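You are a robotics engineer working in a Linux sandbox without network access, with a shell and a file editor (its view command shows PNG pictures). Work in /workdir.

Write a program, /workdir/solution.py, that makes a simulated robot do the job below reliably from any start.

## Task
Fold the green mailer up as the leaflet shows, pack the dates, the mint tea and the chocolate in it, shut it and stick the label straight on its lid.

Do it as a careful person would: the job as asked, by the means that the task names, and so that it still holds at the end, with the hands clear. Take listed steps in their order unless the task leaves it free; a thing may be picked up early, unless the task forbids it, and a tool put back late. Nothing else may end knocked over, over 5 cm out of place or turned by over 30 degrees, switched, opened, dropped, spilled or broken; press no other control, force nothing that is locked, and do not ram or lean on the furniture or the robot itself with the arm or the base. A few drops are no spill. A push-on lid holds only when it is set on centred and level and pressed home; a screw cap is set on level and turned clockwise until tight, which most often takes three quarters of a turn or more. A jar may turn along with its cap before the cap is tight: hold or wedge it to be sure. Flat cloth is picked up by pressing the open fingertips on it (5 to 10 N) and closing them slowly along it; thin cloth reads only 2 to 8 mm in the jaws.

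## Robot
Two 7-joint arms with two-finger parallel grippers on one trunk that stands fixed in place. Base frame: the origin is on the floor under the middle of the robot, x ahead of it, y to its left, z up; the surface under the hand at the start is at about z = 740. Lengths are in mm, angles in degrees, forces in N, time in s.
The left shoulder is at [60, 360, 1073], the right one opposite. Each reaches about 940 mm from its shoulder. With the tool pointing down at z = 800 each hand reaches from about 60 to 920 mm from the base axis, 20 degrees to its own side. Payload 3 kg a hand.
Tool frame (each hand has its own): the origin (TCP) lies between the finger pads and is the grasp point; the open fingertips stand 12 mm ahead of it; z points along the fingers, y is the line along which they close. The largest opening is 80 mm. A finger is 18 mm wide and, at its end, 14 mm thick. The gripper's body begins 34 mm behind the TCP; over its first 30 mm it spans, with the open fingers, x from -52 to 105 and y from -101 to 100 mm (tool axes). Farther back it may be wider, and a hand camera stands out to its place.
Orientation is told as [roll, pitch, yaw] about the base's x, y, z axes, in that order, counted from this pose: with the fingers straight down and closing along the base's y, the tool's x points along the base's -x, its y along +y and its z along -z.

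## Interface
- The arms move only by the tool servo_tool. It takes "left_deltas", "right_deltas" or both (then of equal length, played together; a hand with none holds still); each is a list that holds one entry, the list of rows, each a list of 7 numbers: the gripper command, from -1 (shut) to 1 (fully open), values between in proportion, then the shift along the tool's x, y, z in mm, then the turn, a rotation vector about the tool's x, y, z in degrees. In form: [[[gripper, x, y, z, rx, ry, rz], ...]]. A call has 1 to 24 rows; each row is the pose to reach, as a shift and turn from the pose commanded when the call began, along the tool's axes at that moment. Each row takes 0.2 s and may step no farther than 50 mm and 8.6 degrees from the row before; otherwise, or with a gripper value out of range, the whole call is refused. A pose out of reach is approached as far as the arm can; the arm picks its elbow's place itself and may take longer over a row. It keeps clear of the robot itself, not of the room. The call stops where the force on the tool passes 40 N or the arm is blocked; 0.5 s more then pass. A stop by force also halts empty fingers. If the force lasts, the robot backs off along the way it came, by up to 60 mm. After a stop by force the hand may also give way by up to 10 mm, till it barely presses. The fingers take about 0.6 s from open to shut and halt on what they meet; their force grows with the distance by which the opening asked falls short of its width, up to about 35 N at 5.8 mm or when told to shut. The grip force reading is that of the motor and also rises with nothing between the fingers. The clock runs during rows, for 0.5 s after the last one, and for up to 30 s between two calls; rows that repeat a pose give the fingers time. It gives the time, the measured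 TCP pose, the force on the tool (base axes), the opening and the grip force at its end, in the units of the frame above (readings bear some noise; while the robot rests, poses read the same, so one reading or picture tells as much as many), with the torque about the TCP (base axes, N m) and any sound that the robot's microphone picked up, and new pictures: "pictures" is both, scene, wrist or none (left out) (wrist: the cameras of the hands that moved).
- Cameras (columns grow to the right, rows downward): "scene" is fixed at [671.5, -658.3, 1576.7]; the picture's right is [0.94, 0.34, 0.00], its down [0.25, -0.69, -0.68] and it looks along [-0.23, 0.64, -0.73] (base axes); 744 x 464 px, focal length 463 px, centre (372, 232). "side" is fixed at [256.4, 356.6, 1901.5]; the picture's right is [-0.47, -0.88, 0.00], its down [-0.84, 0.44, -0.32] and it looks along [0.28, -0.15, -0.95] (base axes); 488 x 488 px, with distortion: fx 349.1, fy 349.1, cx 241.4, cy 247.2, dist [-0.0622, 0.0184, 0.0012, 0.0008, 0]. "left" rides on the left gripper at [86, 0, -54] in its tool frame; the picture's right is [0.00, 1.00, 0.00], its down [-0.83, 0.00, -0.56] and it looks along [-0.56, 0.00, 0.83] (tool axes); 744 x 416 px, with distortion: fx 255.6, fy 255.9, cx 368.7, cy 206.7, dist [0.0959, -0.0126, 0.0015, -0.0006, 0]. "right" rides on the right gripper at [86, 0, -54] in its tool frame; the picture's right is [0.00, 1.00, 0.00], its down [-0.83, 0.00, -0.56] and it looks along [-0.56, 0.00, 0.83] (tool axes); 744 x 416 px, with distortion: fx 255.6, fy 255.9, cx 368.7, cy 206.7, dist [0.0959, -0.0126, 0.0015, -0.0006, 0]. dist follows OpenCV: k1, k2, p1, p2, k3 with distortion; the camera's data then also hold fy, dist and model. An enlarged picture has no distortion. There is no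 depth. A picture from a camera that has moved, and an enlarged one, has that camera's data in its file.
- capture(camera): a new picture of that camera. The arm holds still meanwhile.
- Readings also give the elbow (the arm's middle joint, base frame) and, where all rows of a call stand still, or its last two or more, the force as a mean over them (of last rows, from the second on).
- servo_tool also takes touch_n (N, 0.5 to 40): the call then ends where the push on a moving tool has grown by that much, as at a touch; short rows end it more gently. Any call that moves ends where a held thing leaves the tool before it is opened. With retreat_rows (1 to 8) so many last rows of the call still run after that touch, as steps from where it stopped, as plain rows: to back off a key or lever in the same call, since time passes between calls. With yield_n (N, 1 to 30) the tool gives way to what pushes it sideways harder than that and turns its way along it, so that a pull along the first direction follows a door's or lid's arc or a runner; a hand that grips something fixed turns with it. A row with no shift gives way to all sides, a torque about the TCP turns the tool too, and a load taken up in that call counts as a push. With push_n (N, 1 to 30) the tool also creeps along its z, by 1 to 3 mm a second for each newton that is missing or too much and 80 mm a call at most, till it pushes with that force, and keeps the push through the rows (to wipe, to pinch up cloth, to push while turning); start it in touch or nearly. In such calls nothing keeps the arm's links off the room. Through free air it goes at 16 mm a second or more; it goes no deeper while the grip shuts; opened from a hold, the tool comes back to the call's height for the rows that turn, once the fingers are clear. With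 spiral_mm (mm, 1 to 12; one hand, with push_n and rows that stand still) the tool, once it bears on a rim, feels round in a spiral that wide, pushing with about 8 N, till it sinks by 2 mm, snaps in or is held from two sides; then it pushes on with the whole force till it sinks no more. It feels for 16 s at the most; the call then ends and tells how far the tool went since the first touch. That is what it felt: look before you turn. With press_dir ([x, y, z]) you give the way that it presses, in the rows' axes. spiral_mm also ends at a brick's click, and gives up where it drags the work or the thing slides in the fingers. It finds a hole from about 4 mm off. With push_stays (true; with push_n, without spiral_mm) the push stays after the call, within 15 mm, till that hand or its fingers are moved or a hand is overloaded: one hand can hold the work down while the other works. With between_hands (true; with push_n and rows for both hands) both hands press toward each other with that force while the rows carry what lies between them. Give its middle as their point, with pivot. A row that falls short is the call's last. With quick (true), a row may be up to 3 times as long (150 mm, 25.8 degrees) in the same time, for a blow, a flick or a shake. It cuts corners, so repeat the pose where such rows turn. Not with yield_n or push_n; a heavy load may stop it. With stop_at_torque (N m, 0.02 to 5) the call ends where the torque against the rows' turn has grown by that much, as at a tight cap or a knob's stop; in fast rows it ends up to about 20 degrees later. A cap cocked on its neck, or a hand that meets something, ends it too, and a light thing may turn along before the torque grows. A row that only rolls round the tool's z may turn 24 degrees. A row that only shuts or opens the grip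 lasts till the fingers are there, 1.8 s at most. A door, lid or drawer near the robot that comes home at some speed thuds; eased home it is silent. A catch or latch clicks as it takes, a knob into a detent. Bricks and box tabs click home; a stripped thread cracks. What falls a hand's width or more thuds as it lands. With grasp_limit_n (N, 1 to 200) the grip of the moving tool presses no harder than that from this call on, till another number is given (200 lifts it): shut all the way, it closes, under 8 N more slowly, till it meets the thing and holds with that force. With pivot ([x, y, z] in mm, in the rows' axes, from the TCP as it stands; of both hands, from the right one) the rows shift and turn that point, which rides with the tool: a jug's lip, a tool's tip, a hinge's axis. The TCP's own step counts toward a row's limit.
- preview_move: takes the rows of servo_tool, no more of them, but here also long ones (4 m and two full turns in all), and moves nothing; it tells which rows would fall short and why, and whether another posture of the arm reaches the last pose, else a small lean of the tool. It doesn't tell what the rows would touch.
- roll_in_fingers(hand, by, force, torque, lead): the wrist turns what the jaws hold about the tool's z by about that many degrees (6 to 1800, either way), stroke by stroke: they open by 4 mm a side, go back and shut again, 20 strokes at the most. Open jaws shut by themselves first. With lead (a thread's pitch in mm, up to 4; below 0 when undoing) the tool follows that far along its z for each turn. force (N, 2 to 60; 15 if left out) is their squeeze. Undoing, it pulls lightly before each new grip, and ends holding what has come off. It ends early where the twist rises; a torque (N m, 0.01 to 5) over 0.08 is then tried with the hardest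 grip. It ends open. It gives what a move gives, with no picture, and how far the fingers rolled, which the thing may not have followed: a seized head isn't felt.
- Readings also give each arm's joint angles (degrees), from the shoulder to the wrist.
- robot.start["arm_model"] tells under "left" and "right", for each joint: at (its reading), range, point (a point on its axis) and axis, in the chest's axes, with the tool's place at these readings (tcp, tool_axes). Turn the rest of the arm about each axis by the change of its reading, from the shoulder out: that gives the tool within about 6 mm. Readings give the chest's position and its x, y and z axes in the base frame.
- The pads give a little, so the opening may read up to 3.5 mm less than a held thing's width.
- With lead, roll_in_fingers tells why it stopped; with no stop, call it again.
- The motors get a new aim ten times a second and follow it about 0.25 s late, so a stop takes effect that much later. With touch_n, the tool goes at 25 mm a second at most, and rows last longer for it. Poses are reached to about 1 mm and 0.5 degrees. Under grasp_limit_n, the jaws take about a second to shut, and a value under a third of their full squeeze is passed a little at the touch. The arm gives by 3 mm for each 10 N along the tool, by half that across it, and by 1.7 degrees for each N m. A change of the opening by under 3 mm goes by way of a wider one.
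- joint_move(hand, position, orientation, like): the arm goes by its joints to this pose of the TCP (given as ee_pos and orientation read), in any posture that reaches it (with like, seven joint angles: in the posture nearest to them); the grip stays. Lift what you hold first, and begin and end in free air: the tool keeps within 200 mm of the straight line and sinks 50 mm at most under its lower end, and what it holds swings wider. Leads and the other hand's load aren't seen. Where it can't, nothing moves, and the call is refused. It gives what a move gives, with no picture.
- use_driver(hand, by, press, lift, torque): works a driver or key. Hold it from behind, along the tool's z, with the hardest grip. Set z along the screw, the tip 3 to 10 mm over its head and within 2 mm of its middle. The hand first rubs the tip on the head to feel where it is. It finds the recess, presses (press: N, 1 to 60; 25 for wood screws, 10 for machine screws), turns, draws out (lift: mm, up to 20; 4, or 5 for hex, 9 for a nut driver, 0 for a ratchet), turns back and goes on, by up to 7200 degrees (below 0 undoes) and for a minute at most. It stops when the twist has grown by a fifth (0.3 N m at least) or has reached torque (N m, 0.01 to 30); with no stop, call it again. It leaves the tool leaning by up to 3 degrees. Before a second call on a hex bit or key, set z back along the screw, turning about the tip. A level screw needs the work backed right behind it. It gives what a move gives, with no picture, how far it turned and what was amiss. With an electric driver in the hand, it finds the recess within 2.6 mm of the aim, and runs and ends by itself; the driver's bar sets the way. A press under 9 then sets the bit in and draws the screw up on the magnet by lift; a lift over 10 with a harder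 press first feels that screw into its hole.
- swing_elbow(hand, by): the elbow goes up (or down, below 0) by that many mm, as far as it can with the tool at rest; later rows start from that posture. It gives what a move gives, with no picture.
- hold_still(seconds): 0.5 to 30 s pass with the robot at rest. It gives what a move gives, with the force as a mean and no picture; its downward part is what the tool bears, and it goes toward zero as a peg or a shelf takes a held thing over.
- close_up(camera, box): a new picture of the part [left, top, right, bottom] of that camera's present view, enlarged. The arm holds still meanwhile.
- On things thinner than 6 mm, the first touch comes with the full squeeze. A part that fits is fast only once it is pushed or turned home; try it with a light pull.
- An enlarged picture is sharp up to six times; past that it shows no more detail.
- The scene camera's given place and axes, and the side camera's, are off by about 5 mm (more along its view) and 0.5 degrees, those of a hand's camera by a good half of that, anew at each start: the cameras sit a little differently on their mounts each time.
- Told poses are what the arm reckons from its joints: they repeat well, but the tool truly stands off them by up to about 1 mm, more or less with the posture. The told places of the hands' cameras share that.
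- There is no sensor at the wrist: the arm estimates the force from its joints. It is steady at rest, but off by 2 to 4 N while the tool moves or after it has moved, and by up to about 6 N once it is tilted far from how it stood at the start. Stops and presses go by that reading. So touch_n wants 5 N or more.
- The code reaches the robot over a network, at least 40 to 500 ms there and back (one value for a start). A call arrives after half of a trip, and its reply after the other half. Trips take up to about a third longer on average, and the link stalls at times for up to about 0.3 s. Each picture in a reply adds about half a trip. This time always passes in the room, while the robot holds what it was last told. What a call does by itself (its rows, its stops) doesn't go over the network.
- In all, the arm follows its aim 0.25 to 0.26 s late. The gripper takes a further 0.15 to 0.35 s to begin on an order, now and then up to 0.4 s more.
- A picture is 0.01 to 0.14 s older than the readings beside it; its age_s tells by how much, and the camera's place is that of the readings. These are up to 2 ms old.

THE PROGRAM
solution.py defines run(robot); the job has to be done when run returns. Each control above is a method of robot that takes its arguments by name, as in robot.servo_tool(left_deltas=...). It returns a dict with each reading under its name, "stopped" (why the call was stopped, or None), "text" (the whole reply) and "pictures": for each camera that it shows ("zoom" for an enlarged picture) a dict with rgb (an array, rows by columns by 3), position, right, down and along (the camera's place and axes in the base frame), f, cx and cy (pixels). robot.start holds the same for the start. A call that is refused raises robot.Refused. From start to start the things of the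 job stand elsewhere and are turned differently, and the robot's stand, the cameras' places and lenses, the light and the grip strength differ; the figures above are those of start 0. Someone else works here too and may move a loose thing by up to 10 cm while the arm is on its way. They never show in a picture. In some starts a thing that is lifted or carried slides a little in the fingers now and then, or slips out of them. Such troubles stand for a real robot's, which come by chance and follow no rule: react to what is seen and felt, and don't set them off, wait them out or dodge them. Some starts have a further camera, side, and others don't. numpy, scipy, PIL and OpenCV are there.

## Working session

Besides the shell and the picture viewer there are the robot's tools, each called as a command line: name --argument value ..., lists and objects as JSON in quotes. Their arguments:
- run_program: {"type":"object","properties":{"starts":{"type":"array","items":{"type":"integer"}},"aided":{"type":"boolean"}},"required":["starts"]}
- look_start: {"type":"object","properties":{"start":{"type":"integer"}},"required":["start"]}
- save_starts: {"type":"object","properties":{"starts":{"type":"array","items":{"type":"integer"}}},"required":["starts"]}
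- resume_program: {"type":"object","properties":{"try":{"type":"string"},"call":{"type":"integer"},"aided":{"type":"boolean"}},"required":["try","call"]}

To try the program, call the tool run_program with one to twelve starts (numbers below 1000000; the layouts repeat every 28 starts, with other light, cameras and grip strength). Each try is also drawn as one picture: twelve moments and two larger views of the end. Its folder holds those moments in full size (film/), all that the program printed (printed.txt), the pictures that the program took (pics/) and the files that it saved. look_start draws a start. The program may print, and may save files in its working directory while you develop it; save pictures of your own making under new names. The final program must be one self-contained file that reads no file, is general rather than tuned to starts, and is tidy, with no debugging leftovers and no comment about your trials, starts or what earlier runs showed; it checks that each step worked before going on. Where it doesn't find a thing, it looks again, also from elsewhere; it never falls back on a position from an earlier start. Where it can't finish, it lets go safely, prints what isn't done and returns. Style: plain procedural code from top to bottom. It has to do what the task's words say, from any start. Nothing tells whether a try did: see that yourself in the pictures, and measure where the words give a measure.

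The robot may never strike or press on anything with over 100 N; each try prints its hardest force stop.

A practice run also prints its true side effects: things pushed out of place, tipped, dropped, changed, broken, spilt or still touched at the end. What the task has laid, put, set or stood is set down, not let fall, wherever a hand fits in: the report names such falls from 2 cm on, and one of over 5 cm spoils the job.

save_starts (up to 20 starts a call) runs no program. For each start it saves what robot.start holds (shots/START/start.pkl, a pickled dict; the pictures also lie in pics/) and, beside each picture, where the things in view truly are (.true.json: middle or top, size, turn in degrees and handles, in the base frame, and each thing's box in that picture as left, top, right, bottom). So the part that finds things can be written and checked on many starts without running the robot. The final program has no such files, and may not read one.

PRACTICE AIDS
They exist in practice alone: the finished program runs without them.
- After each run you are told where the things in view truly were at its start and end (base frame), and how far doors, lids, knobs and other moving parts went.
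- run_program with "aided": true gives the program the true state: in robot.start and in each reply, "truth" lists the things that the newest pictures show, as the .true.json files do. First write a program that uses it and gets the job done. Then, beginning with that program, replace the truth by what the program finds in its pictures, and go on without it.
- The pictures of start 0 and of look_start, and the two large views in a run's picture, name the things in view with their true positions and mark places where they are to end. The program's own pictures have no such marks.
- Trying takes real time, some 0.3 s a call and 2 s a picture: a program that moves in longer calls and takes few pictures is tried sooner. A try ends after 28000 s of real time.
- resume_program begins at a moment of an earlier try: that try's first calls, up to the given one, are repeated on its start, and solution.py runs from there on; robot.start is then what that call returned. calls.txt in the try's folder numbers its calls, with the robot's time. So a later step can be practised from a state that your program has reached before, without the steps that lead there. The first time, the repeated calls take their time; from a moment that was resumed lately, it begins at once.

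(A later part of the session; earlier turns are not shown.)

```bash
cd /workdir && ls && cat lib0.py
```

```text
chk.py
exp
last.sh
lay.py
lib0.py
mock.py
model.py
pics
runs
shots
show.sh
solution.py
start0
summ.py
vz.py
import json
import numpy as np
import cv2
from PIL import Image
from scipy.spatial.transform import Rotation as Rot

HANDS = ('left', 'right')
DOWN = np.diag([-1.0, 1.0, -1.0])
S = {}
LOG = open('log.txt', 'w', buffering=1)
def log(*a):
    print(*a, file=LOG)

def rot(axis, deg):
    return Rot.from_euler(axis, deg, degrees=True).as_matrix()

def measured(h):
    r = S['last']
    return np.array(r[h + '_ee_pos'], float), rot('xyz', r[h + '_orientation']) @ DOWN

def begin(robot):
    S.update(robot=robot, last=robot.start, aim={}, grip={}, T={}, n=0, mock=type(robot).__name__ == 'Mock')
    for h in HANDS:
        S['aim'][h] = measured(h)
        S['grip'][h] = robot.start[h + '_grip_width']
    S['o'] = np.zeros(3); S['R'] = np.eye(3)
    note(robot.start)

TR = open('trace.jsonl', 'w', buffering=1)
def note(r):
    if 'left_ee_pos' in r: print(json.dumps(dict(n=S['n'], **{k: v for k, v in r.items() if k not in ('pictures', 'arm_model', 'text', 'n')}), default=lambda a: np.asarray(a).tolist()), file=TR)
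    t = r.get('truth')
    if t is not None:
        t = t['things'] if isinstance(t, dict) else t
        S['seen'] = [x['name'] for x in t]
        for x in t: S['T'][x['name']] = x

def box_truth():
    m = S['T']['green mailer']
    c = np.array(m['centre'][:2]); yaw = m['yaw'] + 90
    return np.array([c[0], c[1], 740.0]), yaw

def frame_truth():
    S['o'], yaw = box_truth(); S['R'] = rot('z', yaw)

def P(x, y, z, yaw=0, lx=0, ly=0, g=None, at=(0, 0, 12)):
    """tool point `at` placed at work point; hand leans by lx toward +X, ly toward +Y"""
    R = S['R'] @ rot('y', lx) @ rot('x', -ly) @ rot('z', yaw) @ DOWN
    return S['o'] + S['R'] @ np.array([x, y, z], float) - R @ np.array(at, float), R, g

def tip(h, at=(0, 0, 12)):
    p, R = measured(h)
    return S['R'].T @ (p + R @ np.array(at, float) - S['o'])

def force(h):
    return S['R'].T @ np.array(S['last'][h + '_contact_force'])

def move(left=None, right=None, v=40, w=8, hold=0, **kw):
    ways = {h: (x if isinstance(x, list) else [x]) for h, x in (('left', left), ('right', right)) if x is not None}
    n = max(len(x) for x in ways.values())
    rows = {h: [] for h in ways}
    cur = {h: S['aim'][h] + (S['grip'][h],) for h in ways}
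    for i in range(n):
        nxt = {h: x[min(i, len(x) - 1)] for h, x in ways.items()}
        rv = {h: Rot.from_matrix(cur[h][1].T @ nxt[h][1]).as_rotvec() for h in ways}
        k = max(1, *[int(np.ceil(max(np.linalg.norm(nxt[h][0] - cur[h][0]) / v, np.degrees(np.linalg.norm(rv[h])) / w) - 1e-6)) for h in ways])
        steps = [j / k for j in range(1, k + 1)]
        L = max(np.linalg.norm(nxt[h][0] - cur[h][0]) for h in ways)
        if L / k > 14: steps = steps[:-1] + [1 - 0.4 / k, 1 - 0.12 / k, 1]
        for h in ways:
            g = cur[h][2] if nxt[h][2] is None else nxt[h][2]
            for s in steps:
                rows[h].append((cur[h][0] + s * (nxt[h][0] - cur[h][0]), cur[h][1] @ Rot.from_rotvec(s * rv[h]).as_matrix(), g))
            cur[h] = rows[h][-1]
    for h in ways: rows[h] += [rows[h][-1]] * hold
    total = len(rows[h])
    for a in range(0, total, 24):
        args = {}
        for h in ways:
            p0, R0 = S['aim'][h]
            args[h + '_deltas'] = [[[float(np.clip(g / 40 - 1, -1, 1))] + (R0.T @ (p - p0)).tolist() + Rot.from_matrix(R0.T @ R).as_rotvec(degrees=True).tolist() for p, R, g in rows[h][a:a + 24]]]
        r = S['last'] = S['robot'].servo_tool(**args, **kw); S['n'] += 1
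        note(r)
        extra = [l for l in r['text'].split('\n') if not l.startswith(('left_', 'right_', 'chest', 'clock', 'left joints', 'right joints', 'head pan', 'stops so far'))]
        if extra and 'as much as was asked' not in extra[0]: log('   !', S['n'], ' | '.join(extra)[:200])
        for h in ways:
            p, R, g = rows[h][a:a + 24][-1]
            S['grip'][h] = g
            S['aim'][h] = (p, R)
            if r['stopped'] or 'push_n' in kw or 'yield_n' in kw:
                S['aim'][h] = measured(h)
        if r['stopped']:
            return r['stopped']
    return None

def rel(h, dx=0, dy=0, dz=0, g=None):
    p, R = S['aim'][h]
    return p + S['R'] @ np.array([dx, dy, dz], float), R, g

def short(n):
    return ''.join(w[0] for w in n.split()[2:]).upper()

def st(tag=''):
    m = S['T'].get('green mailer'); old = S.setdefault('old', {})
    s = f"[{S['n']}] {tag} t={S['last']['clock']:.0f}"
    def new(k, x, tol):
        if k in old and np.abs(np.array(x) - old[k]).max() < tol: return False
        old[k] = np.array(x); return True
    for h in HANDS:
        if new(h, np.r_[tip(h), force(h) / 2, S['last'][h + '_grip_width']], 1.5):
            s += f" {h[0].upper()}{np.round(tip(h), 1).tolist()} F{np.round(force(h)).astype(int).tolist()} g{S['last'][h + '_grip_width']:.0f}".replace(', ', ',')
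    if m:
        c = S['R'].T @ (np.array(m['centre']) - S['o'])
        if new('box', m['centre'][:2] + [m['yaw'], m['tilt']], 0.9): s += f" box{np.round(c).astype(int).tolist()} y{m['yaw']:.0f} t{m['tilt']}".replace(', ', ',')
        s += ''.join(f" {short(n)}={S['T'][n]['now']:.0f}" for n in sorted(S['seen']) if 'now' in S['T'][n] and (n in old or abs(S['T'][n]['now']) > 1.5) and new(n, S['T'][n]['now'], 1))
    log(s)

def keep(r, k, n):
    p = r['pictures'][k]
    Image.fromarray(p['rgb']).save(n + '.png')
    json.dump({a: (np.asarray(b).tolist()) for a, b in p.items() if a != 'rgb'}, open(n + '.json', 'w'))

def snap(n, cam='scene', at=(30, 0, 60), size=260):
    if S['mock']: return
    c = S.get('cam_' + cam) if cam in ('scene', 'side') else None
    if c is None:
        c = (S['robot'].start.get('pictures') or {}).get(cam) if cam in ('scene', 'side') else None
        if c is None:
            r = S['robot'].capture(camera=cam); S['n'] += 1; note(r)
            c = r['pictures'][cam]
            if cam in HANDS: return keep(r, cam, n)
        S['cam_' + cam] = c
    q = np.array([c['right'], c['down'], c['along']]) @ (S['o'] + S['R'] @ np.array(at, float) - c['position'])
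    u, v, d = c['cx'] + c['f'] * q[0] / q[2], c['cy'] + c['f'] * q[1] / q[2], c['f'] * size / q[2]
    hh, ww = c['rgb'].shape[:2]
    r = S['robot'].close_up(camera=cam, box=[int(max(0, u - d)), int(max(0, v - d * hh / ww)), int(min(ww, u + d)), int(min(hh, v + d * hh / ww))]); S['n'] += 1
    note(r); keep(r, 'zoom', n)

def touch(h, dx=0, dy=0, dz=-12, n=6, v=2):
    return move(**{h: rel(h, dx, dy, dz)}, v=v, touch_n=n)

def ang(n):
    if S['mock']: return 90
    if 'green mailer ' + n not in S['seen']:
        for cam in ('right', 'left', 'scene'):
            r = S['robot'].capture(camera=cam); S['n'] += 1; note(r)
            if 'green mailer ' + n in S['seen']: break
    return S['T']['green mailer ' + n]['now']
def cs(a):
    return np.cos(np.radians(a)), np.sin(np.radians(a))

def press(h, x, y, f=22, **kw):
    lift = 9 + 0.3 * abs(kw.get('ly', 0))
    move(**{h: P(x, y, lift, **kw)}); touch(h)
    z = tip(h)[2]
    move(**{h: rel(h)}, hold=5, push_n=f, push_stays=True)
    return z

SIDE = {'left': 1, 'right': -1}
def both(f, **kw):
    return move(left=f('left', 1), right=f('right', -1), **kw)
def chain(a, phi, d):
    p = np.array([103, 1.5]) + 73 * np.array(cs(a)) + 7 * np.array(cs(a + phi / 2))
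    c, s = cs(a + phi)
    return p + d * np.array([c, s]) + 1.5 * np.array([s, -c])
def allang():
    if S['mock']: return
    for cam in ('scene', 'left', 'right'):
        r = S['robot'].capture(camera=cam); S['n'] += 1; note(r)
    log('   all:', ' '.join(f"{short(n)}={t['now']:.0f}" for n, t in sorted(S['T'].items()) if 'now' in t))

def Hm(R=np.eye(3), p=(0, 0, 0)):
    T = np.eye(4); T[:3, :3] = R; T[:3, 3] = p; return T
def hinge(x, y, ax, a):
    p = np.array([x, y, 1.5]); R = Rot.from_rotvec(np.array([ax[0], ax[1], 0.]) * np.radians(a)).as_matrix()
    return Hm(R, p - R @ p)
def on(T, p, z, x, g=None, at=(0, 0, 12)):
    """tool pose: point `at` at flat point p of panel T; fingers along z, camera toward x"""
    z = np.array(z, float); z /= np.linalg.norm(z); x = np.array(x, float); x = x - z * (x @ z); x /= np.linalg.norm(x)
    R = S['R'] @ T[:3, :3] @ np.array([x, np.cross(z, x), z]).T
    return S['o'] + S['R'] @ (T[:3, :3] @ np.array(p, float) + T[:3, 3]) - R @ np.array(at, float), R, g
def EAR(f, s, w, e, r, h, lean, g=None, back=0):
    T = hinge(f * 51.3, 0, (0, -f), w) @ hinge(0, s * 100, (s, 0), e)
    c, n = cs(lean)
    return on(T, (f * (51.3 + h), s * (100 + r), 1.5), (-f * c, -s * n, 0), (0, s, 0), g, (0, 0, 12 + back))
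```

```bash
cd /workdir && cat exp/ops.py exp/e12.py && cat model.py && cat chk.py && cat show.sh vz.py mock.py
```

```text
def wall_name(f): return 'front wall' if f<0 else 'back wall'
def wall_pose(f,a,r,Y,lx=0,ly=0):
    c,s=cs(a)
    return P(f*(51.3+r*c+1.5*s),Y,0.7+r*s,90,lx=lx,ly=ly,g=0,at=(0,f*15,12))
def raise_wall(f):
    L=73 if f<0 else 238.7; Y=-30 if f<0 else -55; ly=0 if f<0 else -8
    for pre in ((9,11,13) if f<0 else (5,7,9)):
        frame_truth(); r=L-pre
        W=lambda a,r:wall_pose(f,a,r,Y,-2*f,ly*max(0,1-a/40))
        p=W(0,L+5); move(right=[(p[0]+[0,0,z],)+p[1:] for z in (90,10)])
        move(right=[W(0,L+4),W(0,r)],v=2); st('pre')
        move(right=[W(a,r) for a in (3,6,10,20,30,40)],v=8); st('40')
        if ang(wall_name(f))>25: break
        move(right=rel('right',dz=50,dx=f*20))
    else: return False
    move(right=[W(a,r-(L-r-16)*-min(1,(a-45)/35)) for a in (50,60,70,80,90)],v=8); st('90')
    move(right=[W(a,L-16+max(0,70-a)*0.75) for a in (80,70,60,50,40,32)],v=12); st('rest')
    move(right=rel('right',dz=70))
    return True
def over_wall(f,wait=0):
    L=73 if f<0 else 238.7; Y=-30 if f<0 else 0
    frame_truth(); a0=ang(wall_name(f)) if not S['mock'] else 44
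    def E(a,out,z): return P(f*(51.3+(L-1)*cs(a)[0]+out),Y,(L-1)*cs(a)[1]+z,90,g=0,at=(0,f*15,12))
    move(right=[E(a0,15,50),E(a0,15,-14)])
    aa=list(np.arange(a0,85,10))
    move(right=[E(a,0,-15) for a in aa]+[wall_pose(f,a,L-16,Y) for a in (90,100,110,120,130,140 if f<0 else 148)],v=6 if f<0 else 10); st('over')
    if wait and not S['mock']: S['last']=S['robot'].hold_still(seconds=wait); S['n']+=1; note(S['last']); st('waited')
    move(right=[wall_pose(f,a,L-16,Y) for a in (130,120,110,100,90)]+[E(80,0,-15),E(70,0,-15),E(60,5,-10)],v=10); st('rest')
    move(right=rel('right',dz=50))
def nm(s): return 'left' if s>0 else 'right'
def ear(f,s):
    h=nm(s); frame_truth(); w=ang(wall_name(f)) if not S['mock'] else 70
    def Q(e,r,dw=0,dy=0,back=0,dz=0):
        T=hinge(f*51.3,0,(0,-f),w+dw)@hinge(0,s*100,(s,0),e)
        p=T[:3,:3]@[f*(51.3+32),s*(100+r),1.5-1.5*cs(min(e,90))[1]]+T[:3,3]
        return P(p[0]-f*back,p[1]+s*dy,p[2]+dz,0,lx=-5 if f>0 else 0,g=80,at=(0,-s*55,12))
    move(**{h:[Q(0,46.5,0,15,45,60),Q(0,46.5,0,15,20),Q(0,46.5,0,4,0)]})
    move(**{h:[Q(0,46.5,0,-3,4),Q(8,46.5,10,-5,4)]},v=2); st('pre')
    move(**{h:[Q(e,r,8,0,4) for e,r in ((20,43),(35,44),(50,46))]},v=4); st('50')
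    move(**{h:[Q(70,46,5,0,2),Q(90,38,5,0,8.8)]+[Q(e,36,3,0,8.8) for e in (105,120,135,145)]},v=5); st('145')
    move(**{h:[Q(e,36,0,0,8.8) for e in (130,110,90)]+[Q(70,46,0,3,2),Q(60,46,0,6,4)]},v=8); st('rest')
    move(**{h:rel(h,dz=60,dx=-10*f)})
def roll(s):
    h=nm(s); frame_truth()
    def F(u,z,ly=-2,g=80): return P(-18,s*u,z,0,ly=s*ly,g=g,at=(0,-s*55,12))
    def A(a,r,ly=-2): return F(103+r*cs(a)[0]+1.5*cs(a)[1],0.7+r*cs(a)[1],ly)
    for pre in (4,6,8):
        move(**{h:[F(259,100),F(259,10)]})
        move(**{h:[F(258,.7),F(253-pre,.7)]},v=2); st('pre')
        move(**{h:[A(a,150-pre) for a in (3,6,10,20,30,40)]},v=8); st('40')
        if ang(h+' outer wall')>20: break
        frame_truth()
    else: return False
    move(**{h:[A(a,r) for a,r in ((50,146),(60,144),(70,139),(80,133),(90,130))]},v=8); st('90'); snap('a')
    for pp in ((15,30),(45,60),(75,90),(105,)):
        move(**{h:[F(*chain(91,p,50),0) for p in pp]},v=5); st(f'phi{pp[-1]}')
    snap('b')
    def G(z,g,u=100,l=0): return P(-12,s*u,z,0,ly=s*l,g=g)
    for z,g in ((55,78),(45,66),(38,50),(34,35),(34,20),(34,0)):
        move(**{h:G(z,g)},v=4,hold=2); st(f'g{g}')
    move(**{h:G(34,40)},hold=3); st('open')
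    move(**{h:G(130,40)},v=15); st('up'); allang(); snap('c'); snap('d',h)
def hold_flap(s):
    h=nm(s); frame_truth()
    move(**{h:P(-10,s*218,100,-s*90,g=50)}); press(h,-5,s*218,f=20,yaw=-s*90); st('hold')
def run(robot):
    begin(robot); frame_truth()
    move(left=P(-10,220,150,0,g=80),right=P(-140,-100,150,90,g=0),v=50,w=8.5)
    move(left=P(-10,150,80,0)); press('left',-10,150,f=20,yaw=0); st('press')
    if not raise_wall(-1): return
    move(right=[P(-100,-120,120,90),P(250,-120,120,90)])
    if not raise_wall(1): return
    move(left=[rel('left',dz=100),P(-10,240,120,0)],right=[P(200,-60,210,90),P(-130,-60,210,90)])
    hold_flap(1)
    over_wall(-1,20)
    move(right=[P(-100,-30,230,90),P(240,-30,230,90)])
    over_wall(1)
    move(right=[P(150,-260,280,90),P(-30,-260,150,0,g=80)])
    ear(-1,-1); ear(1,-1); allang()
    roll(-1)
import numpy as np, cv2
from scipy.spatial.transform import Rotation as Rot
from scipy.spatial import ConvexHull, cKDTree
def rot(a,d): return Rot.from_euler(a,d,degrees=True).as_matrix()
def H(R=np.eye(3),p=(0,0,0)):
    T=np.eye(4); T[:3,:3]=R; T[:3,3]=p; return T
DH=[(0,333,0),(0,0,-90),(0,316,90),(82.5,0,90),(-82.5,384,-90),(0,0,90),(88,0,90)]
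PRE=[H(rot('x',al))@H(p=(a,0,d)) for a,d,al in DH]
SG={'right':np.array([1,1,1,-1,1,-1,1.]),'left':np.array([-1,1,-1,-1,-1,-1,-1.])}
OFF=np.array([0,0,0,0,0,180,0.])
RANGE=np.array([[-164,164],[-99,99],[-164,164],[6,174],[-164,164],[-33,179],[-209,119.]])
TOOL=H(rot('z',180),(0,0,207))
def fk(h,r):
    q=np.radians(SG[h]*r+OFF); T=H(p=(60,360 if h=='left' else -360,740)); out=[]
    for A,a in zip(PRE,q):
        c,s=np.cos(a),np.sin(a)
        T=T@A@np.array([[c,-s,0,0],[s,c,0,0],[0,0,1,0],[0,0,0,1]]); out.append(T)
    out.append(T@TOOL); return out
REST=np.array([0,0,0,130,0,50,0.])
def ik(h,r,p,R,it=25):
    r=np.array(r,float)
    for k in range(it):
        F=fk(h,r); T=F[-1]
        e=np.r_[(p-T[:3,3])/300,Rot.from_matrix(R@T[:3,:3].T).as_rotvec()]
        if k>1 and np.abs(e).max()<3e-4: break
        J=np.array([np.r_[np.cross(f[:3,2],T[:3,3]-f[:3,3])/300,f[:3,2]]*s for f,s in zip(F,SG[h])]).T
        Ji=J.T@np.linalg.inv(J@J.T+1e-3*np.eye(6))
        d=np.degrees(Ji@e)
        if k==0: d+=0.03*(np.eye(7)-Ji@J)@(REST-r)
        r=np.clip(r+np.clip(d,-15,15),RANGE[:,0],RANGE[:,1])
    return r,np.linalg.norm(e[:3])*300,np.degrees(np.linalg.norm(e[3:]))
def boxp(x,y,z): return np.array([[a,b,c] for a in x for b in y for c in z],float)
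def cyl(c,ax,r,l0,l1,n=14):
    a=np.arange(n)*2*np.pi/n; i=[k for k in range(3) if k!=ax]; o=[]
    for l in (l0,l1):
        P=np.zeros((n,3)); P[:,i[0]]=r*np.cos(a); P[:,i[1]]=r*np.sin(a); P[:,ax]=l; o.append(P+c)
    return np.vstack(o)
class Cv:
    def __init__(s,V,step=8):
        h=ConvexHull(V); s.V=np.asarray(V,float); s.F=h.simplices; s.N=h.equations[:,:3]; s.E=np.unique(h.equations.round(5),axis=0); pts=[]
        for f in s.F:
            A,B,C=s.V[f]; n=int(max(np.linalg.norm(A-B),np.linalg.norm(A-C),np.linalg.norm(B-C))/step*1.5)+1
            i,j=np.meshgrid(np.arange(n+1),np.arange(n+1)); m=i+j<=n
            pts.append(A+np.outer(i[m]/n,B-A)+np.outer(j[m]/n,C-A))
        P=np.vstack(pts); _,k=np.unique((P/step*1.3).round(),axis=0,return_index=True); s.P=np.vstack([P[k],s.V[h.vertices]])
        s.c=(s.V.max(0)+s.V.min(0))/2; s.r=np.linalg.norm(s.V-s.c,axis=1).max()
def dist(a,Ta,b,Tb,far=60):
    T=np.linalg.inv(Tb)@Ta
    d=np.linalg.norm(T[:3,:3]@a.c+T[:3,3]-b.c)-a.r-b.r
    if d>far: return d
    V=a.V@T[:3,:3].T+T[:3,3]; d=(V@b.E[:,:3].T+b.E[:,3]).min(0).max()
    if d>far: return d
    P=a.P@T[:3,:3].T+T[:3,3]; d1=(P@b.E[:,:3].T+b.E[:,3]).max(1).min()
    Q=(b.P-T[:3,3])@T[:3,:3]; d2=(Q@a.E[:,:3].T+a.E[:,3]).max(1).min()
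    return min(d1,d2) if min(d1,d2)<3 else max(d1,d2)
Z=np.zeros(3)
FING=np.vstack([boxp((-6.5,6.5),(0,15),(12,)),boxp((-8.8,8.8),(0,15),(9.5,-6))])
FING2=np.vstack([boxp((-8.8,8.8),(8,15.5),(-6,)),boxp((-10.5,10.5),(11,26),(-23,-34))])
CAM=boxp((-13,13),(-13,13),(-26,0))@rot('y',-34).T+[86,0,-54]+[0,0,-3]
HAND=dict(body=Cv(np.vstack([boxp((-16,16),(-97,97),(-34,)),boxp((-20,20),(-101,101),(-42,)),boxp((-21,21),(-100,100),(-100,)),boxp((-31,31),(-15,15),(-92,-100))]),6),
  blk=Cv(boxp((-52,-28),(-17,17),(-45,-80)),5),cam=Cv(CAM,5),
  stalk=Cv(np.vstack([boxp((28,),(-5,5),(-88,-98)),boxp((84,),(-5,5),(-66,-76))]),4),
  l7=Cv(np.vstack([cyl(Z,2,44,-107,-156),boxp((-20,20),(-92,),(-105,-135))])),plug=Cv(boxp((-8,8),(40,103),(-95,-126))))
FP=[Cv(FING,3),Cv(FING*[1,-1,1],3),Cv(FING2,3),Cv(FING2*[1,-1,1],3)]
LINK=[('l4',3,Cv(np.vstack([cyl(Z,2,55,-55,105),cyl(np.array([-82.5,0,0]),1,55,40,124)]),14)),
 ('l5a',4,Cv(np.vstack([cyl(Z,2,55,-260,-215),boxp((-30,30),(60,112),(-120,))]),12)),
 ('l5b',4,Cv(np.vstack([boxp((-30,30),(60,112),(-120,)),cyl(Z,1,50,45,100),cyl(Z,1,32,100,128)]),10)),
 ('l6',5,Cv(np.vstack([cyl(Z,2,48,-44,50),cyl(np.array([88,0,0]),1,44,-51,78)]),10))]
def hand_parts(T,g):
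    return [(n,c,T) for n,c in HAND.items()]+[(n,c,T@H(p=(0,s*g/2,0))) for n,c,s in zip(('tip+','tip-','fin+','fin-'),FP,(1,-1,1,-1))]
def arm_parts(h,r,g):
    F=fk(h,r); return hand_parts(F[-1],g)+[(n,c,F[i]) for n,i,c in LINK]
def pairs(A,B,lim,far=60):
    o=[(round(float(d),1),a[0],b[0]) for a in A for b in B for d in [dist(a[1],a[2],b[1],b[2],far)] if d<lim]
    return sorted(o)
def slab(poly): return Cv(np.array([[x,y,z] for x,y in poly for z in (0,3)]),4)
def rect(x0,x1,y0,y1): return [(x0,y0),(x1,y0),(x1,y1),(x0,y1)]
PAN={'B':(None,None,None,slab(rect(-51.3,51.3,-103,103))),
 'FW':('B',(-51.3,0),(0,1),slab(rect(-124.3,-51.3,-100,100))),'BW':('B',(51.3,0),(0,-1),slab(rect(51.3,124.3,-100,100))),
 'L':('BW',(124.3,0),(0,-1),slab(rect(124.3,223.6,-92,92))),
 'TF':('L',(223.6,0),(0,-1),slab([(223.6,87),(223.6,-87),(270,87),(270,-87),(284,81),(284,-81),(290,67),(290,-67)]))}
for k,s in (('L',1),('R',-1)):
    m=lambda P:[(x,s*y) for x,y in P]
    ear=[(54.5,100),(122,100),(120.5,123),(106,146.5),(58,146.5),(54.5,143)]
    PAN[k+'FE']=('FW',(0,s*100),(s,0),slab(m([(-x,y) for x,y in ear])))
    PAN[k+'BE']=('BW',(0,s*100),(s,0),slab(m(ear)))
    PAN[k+'LW']=('L',(0,s*92),(s,0),slab(m([(126.5,92),(128,104),(134,119),(146,137),(168,155.5),(195,155.5),(217,92)])))
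    PAN[k+'OW']=('B',(0,s*103),(s,0),slab(m(rect(-52.5,52.5,103,176))))
    PAN[k+'WT']=(k+'OW',(0,s*176),(s,0),slab(m(rect(-48.5,48.5,176,183))))
    PAN[k+'IW']=(k+'WT',(0,s*183),(s,0),slab(m([(-48.5,183),(48.5,183),(45.5,253),(-45.5,253)])))
def box_parts(T,A):
    Ts={}
    for n,(par,p,ax,c) in PAN.items():
        if par is None: Ts[n]=T; continue
        p=np.array([p[0],p[1],1.5]); R=Rot.from_rotvec(np.array([ax[0],ax[1],0.])*np.radians(A.get(n,0))).as_matrix()
        Ts[n]=Ts[par]@H(R,p-R@p)
    return [(n,PAN[n][3],Ts[n]) for n in PAN]
def lowest(parts): return min(((c.V@T[2,:3]+T[2,3]).min()-740,n) for n,c,T in parts if not n.startswith('tip'))
def draw(parts,c,az,el,size=420,span=520):
    R=rot('z',az)@rot('y',el); f,l,u=R.T; im=np.full((size,size,3),255,np.uint8); zb=np.full((size,size),1e9)
    for n,cv,T in parts:
        V=cv.V@T[:3,:3].T+T[:3,3]-c; Q=np.c_[size/2-V@l*size/span,size/2-V@u*size/span,V@f]
        col=np.array((60,170,90) if n in PAN else (90,90,90) if n[:3] in('cam','blk','sta','tip') else (230,200,120) if n[0]=='_' else (215,215,230))
        for fa,N in zip(cv.F,cv.N@T[:3,:3].T):
            if N@f>-1e-3: continue
            m=np.zeros((size,size),np.uint8); cv2.fillConvexPoly(m,Q[fa,:2].round().astype(np.int32),1); y,x=np.nonzero(m)
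            try: k=np.linalg.solve(np.c_[Q[fa,:2],np.ones(3)],Q[fa,2])
            except Exception: continue
            z=np.clip(k[0]*x+k[1]*y+k[2],Q[fa,2].min(),Q[fa,2].max()); ok=z<zb[y,x]; zb[y[ok],x[ok]]=z[ok]; im[y[ok],x[ok]]=col*(0.65+0.35*N@np.array([-.4,.35,.85]))
    return im
import os,sys
os.makedirs('/tmp/mock',exist_ok=True); os.chdir('/tmp/mock'); sys.path.insert(0,'/workdir')
exec(open('/workdir/lib0.py').read())
import model as M
S['o']=np.array([500,-20,740.]); S['R']=np.eye(3)
Q={'left':np.array([-20,0,0,130,0,50,-20.]),'right':np.array([20,0,0,130,0,50,20.])}
def chk(h,pose,A,tag='',skip=(),lim=10):
    p,R,g=pose
    T0=M.fk(h,Q[h])[-1]; rv=Rot.from_matrix(T0[:3,:3].T@R).as_rotvec()
    for s in np.linspace(0,1,8)[1:]: Q[h],ep,er=M.ik(h,Q[h],T0[:3,3]*(1-s)+s*p,T0[:3,:3]@Rot.from_rotvec(rv*s).as_matrix())
    parts=M.arm_parts(h,Q[h],g or 0); B=M.box_parts(M.H(S['R'],S['o']),A)
    o=[x for x in M.pairs(parts,B,lim) if not (x[1][:3] in('tip','fin') and x[2] in skip)]
    lo=M.lowest(parts)
    print(tag,'q',Q[h].round().astype(int).tolist(),'ERR%.0f'%(ep+er) if ep+er>1 else '','low %.0f %s'%lo,' '.join('%s/%s:%.0f'%(b,c,a) for a,b,c in o[:5]))
    return parts+B
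#!/bin/bash
# usage: show.sh [scale cols names...] : log of last run + contact sheet pics/a.png
cd /workdir; R=$(./last.sh); date +%T; echo $R; cat $R/log.txt
python3 - "$R" "$@" <<'P'
import sys,glob,os
from vz import *
R=sys.argv[1]; sc=float(sys.argv[2]) if len(sys.argv)>2 else 0.6; c=int(sys.argv[3]) if len(sys.argv)>3 else 3
fs=[f'{R}/{n}.png' for n in sys.argv[4:]] or sorted(f for f in glob.glob(R+'/*.png') if 'film' not in f)
if fs: sheet(fs,'pics/a.png',min(c,len(fs)),sc)
P
import numpy as np, json, cv2
from PIL import Image
def load(p):
    d=json.load(open(p+'.json')); d={k:(np.array(v) if isinstance(v,list) else v) for k,v in d.items()}
    d['rgb']=np.array(Image.open(p+'.png').convert('RGB')); return d
def proj(c,P):
    Q=(np.asarray(P,float)-c['position'])@np.array([c['right'],c['down'],c['along']]).T
    z=np.maximum(Q[...,2],1e-3); x=Q[...,0]/z; y=Q[...,1]/z
    if 'dist' in c:
        k1,k2,p1,p2,k3=c['dist']; r=x*x+y*y; r=np.minimum(r,4); s=1+k1*r+k2*r*r
        x,y=x*s+2*p1*x*y+p2*(r+2*x*x),y*s+p1*(r+2*y*y)+2*p2*x*y
    return np.stack([c['f']*x+c['cx'],c.get('fy',c['f'])*y+c['cy']],-1)
def mosaic(cs,P):
    acc=np.zeros(P.shape); W=np.zeros(P.shape[:2])+1e-9
    for c in cs:
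        uv=(proj(c,P)-0.5).astype(np.float32); h,w=c['rgb'].shape[:2]
        im=cv2.remap(c['rgb'],uv[...,0],uv[...,1],cv2.INTER_CUBIC)
        wt=np.clip(np.minimum(np.minimum(uv[...,0],w-1-uv[...,0]),np.minimum(uv[...,1],h-1-uv[...,1])),0,None)**4
        acc+=im*wt[...,None]; W+=wt
    return (acc/W[...,None]).clip(0,255).astype(np.uint8)
def sheet(files,out,cols=2,scale=1):
    ims=[Image.open(f).convert('RGB') for f in files]
    ims=[i.resize((int(i.width*scale),int(i.height*scale)),Image.LANCZOS) for i in ims]
    w=max(i.width for i in ims); h=max(i.height for i in ims)
    W=Image.new('RGB',(w*cols,h*((len(ims)+cols-1)//cols)))
    from PIL import ImageDraw
    for k,i in enumerate(ims):
        ImageDraw.Draw(i).text((3,3),files[k].split('/')[-1][:-4],fill=(255,0,0))
        W.paste(i,(w*(k%cols),h*(k//cols)))
    W.save(out)
"""kinematic dry run of solution.py: reach, arm-arm and table clearance.  usage: mock.py start|rundir:call"""
import sys,pickle,json,glob,os,runpy
from model import *
DOWN=np.diag([-1.,1,-1])
class Mock:
    class Refused(Exception): pass
    mock=True
    def __init__(s,a):
        if ':' in a:
            d,n=a.split(':'); rows=[json.loads(l) for l in open(glob.glob(f'/workdir/runs/{d}*')[0]+'/trace.jsonl')]
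            T={}
            for r in rows:
                if r['n']<=int(n):
                    s.start=r
                    t=r.get('truth') or []
                    for x in (t['things'] if isinstance(t,dict) else t): T[x['name']]=x
        else:
            s.start=pickle.load(open(f'/workdir/shots/{a}/start.pkl','rb')); T={}
            for f in glob.glob(f'/workdir/shots/{a}/pics/*.true.json'):
                for t in json.load(open(f))['things']: T[t['name']]=t
        s.start['truth']=list(T.values()); s.n=0; s.t=0
        s.q={h:np.array(s.start[h+'_joint angles']) for h in SG}; s.g={h:s.start[h+'_grip_width'] for h in SG}
        s.aim={h:(np.array(s.start[h+'_ee_pos']),rot('xyz',s.start[h+'_orientation'])@DOWN) for h in SG}
    def reply(s,stop=None):
        r=dict(stopped=stop,text='',clock=s.t,truth=s.start['truth'],pictures={})
        for h in SG:
            r[h+'_ee_pos']=s.aim[h][0].tolist(); r[h+'_orientation']=Rot.from_matrix(s.aim[h][1]@DOWN).as_euler('xyz',degrees=True).tolist()
            r[h+'_contact_force']=[0,0,0]; r[h+'_ft_torque']=[0,0,0]; r[h+'_grip_width']=s.g[h]; r[h+'_joint angles']=s.q[h].tolist(); r[h+'_grasp_force']=0
        return r
    def servo_tool(s,left_deltas=None,right_deltas=None,**kw):
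        s.n+=1; D={h:d[0] for h,d in (('left',left_deltas),('right',right_deltas)) if d}; a0=dict(s.aim); best=(99,); low=(99,); err=(0,); lim=(99,)
        n=len(list(D.values())[0])
        if 'touch_n' in kw: n=(n+1)//2
        for i in range(n):
            for h,d in D.items():
                r=np.array(d[i]); pr=np.array(d[i-1]) if i else np.zeros(7)
                assert np.linalg.norm(r[1:4]-pr[1:4])<=50.01*(3 if kw.get('quick') else 1)
                s.aim[h]=(a0[h][0]+a0[h][1]@r[1:4],a0[h][1]@Rot.from_rotvec(r[4:],degrees=True).as_matrix()); s.g[h]=(r[0]+1)*40
                s.q[h],ep,er=ik(h,s.q[h],*s.aim[h]); err=max(err,(round(ep+er,1),h,i))
                m=np.minimum(s.q[h]-RANGE[:,0],RANGE[:,1]-s.q[h]); m[3]=min(m[3],s.q[h][3]-32); lim=min(lim,(round(m.min()),h,'j%d'%(m.argmin()+1)))
            if i%2==0 or i==n-1:
                A,B=[arm_parts(h,s.q[h],s.g[h]) for h in ('left','right')]
                p=pairs(A,B,45,45)
                if p: best=min(best,p[0]+(i,))
                low=min(low,lowest(A)+('L',),lowest(B)+('R',))
        s.t+=n*.2+.8
        m=''
        if best[0]<35: m+=f' arms{best}'
        if low[0]<8: m+=f' table({low[0]:.0f},{low[1]},{low[2]})'
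        if err[0]>1: m+=f' SHORT{err}'
        if lim[0]<6: m+=f' limit{lim}'
        if m:
            import traceback
            print(s.n,'line',[f.lineno for f in traceback.extract_stack() if 'solution' in f.filename][:-1],m.replace('np.float64',''))
        return s.reply('touch' if 'touch_n' in kw else None)
if __name__=='__main__':
    os.makedirs('/tmp/mock',exist_ok=True); os.chdir('/tmp/mock')
    m=Mock(sys.argv[1]); runpy.run_path('/workdir/solution.py')['run'](m); print('calls',m.n,'time',round(m.t))
```

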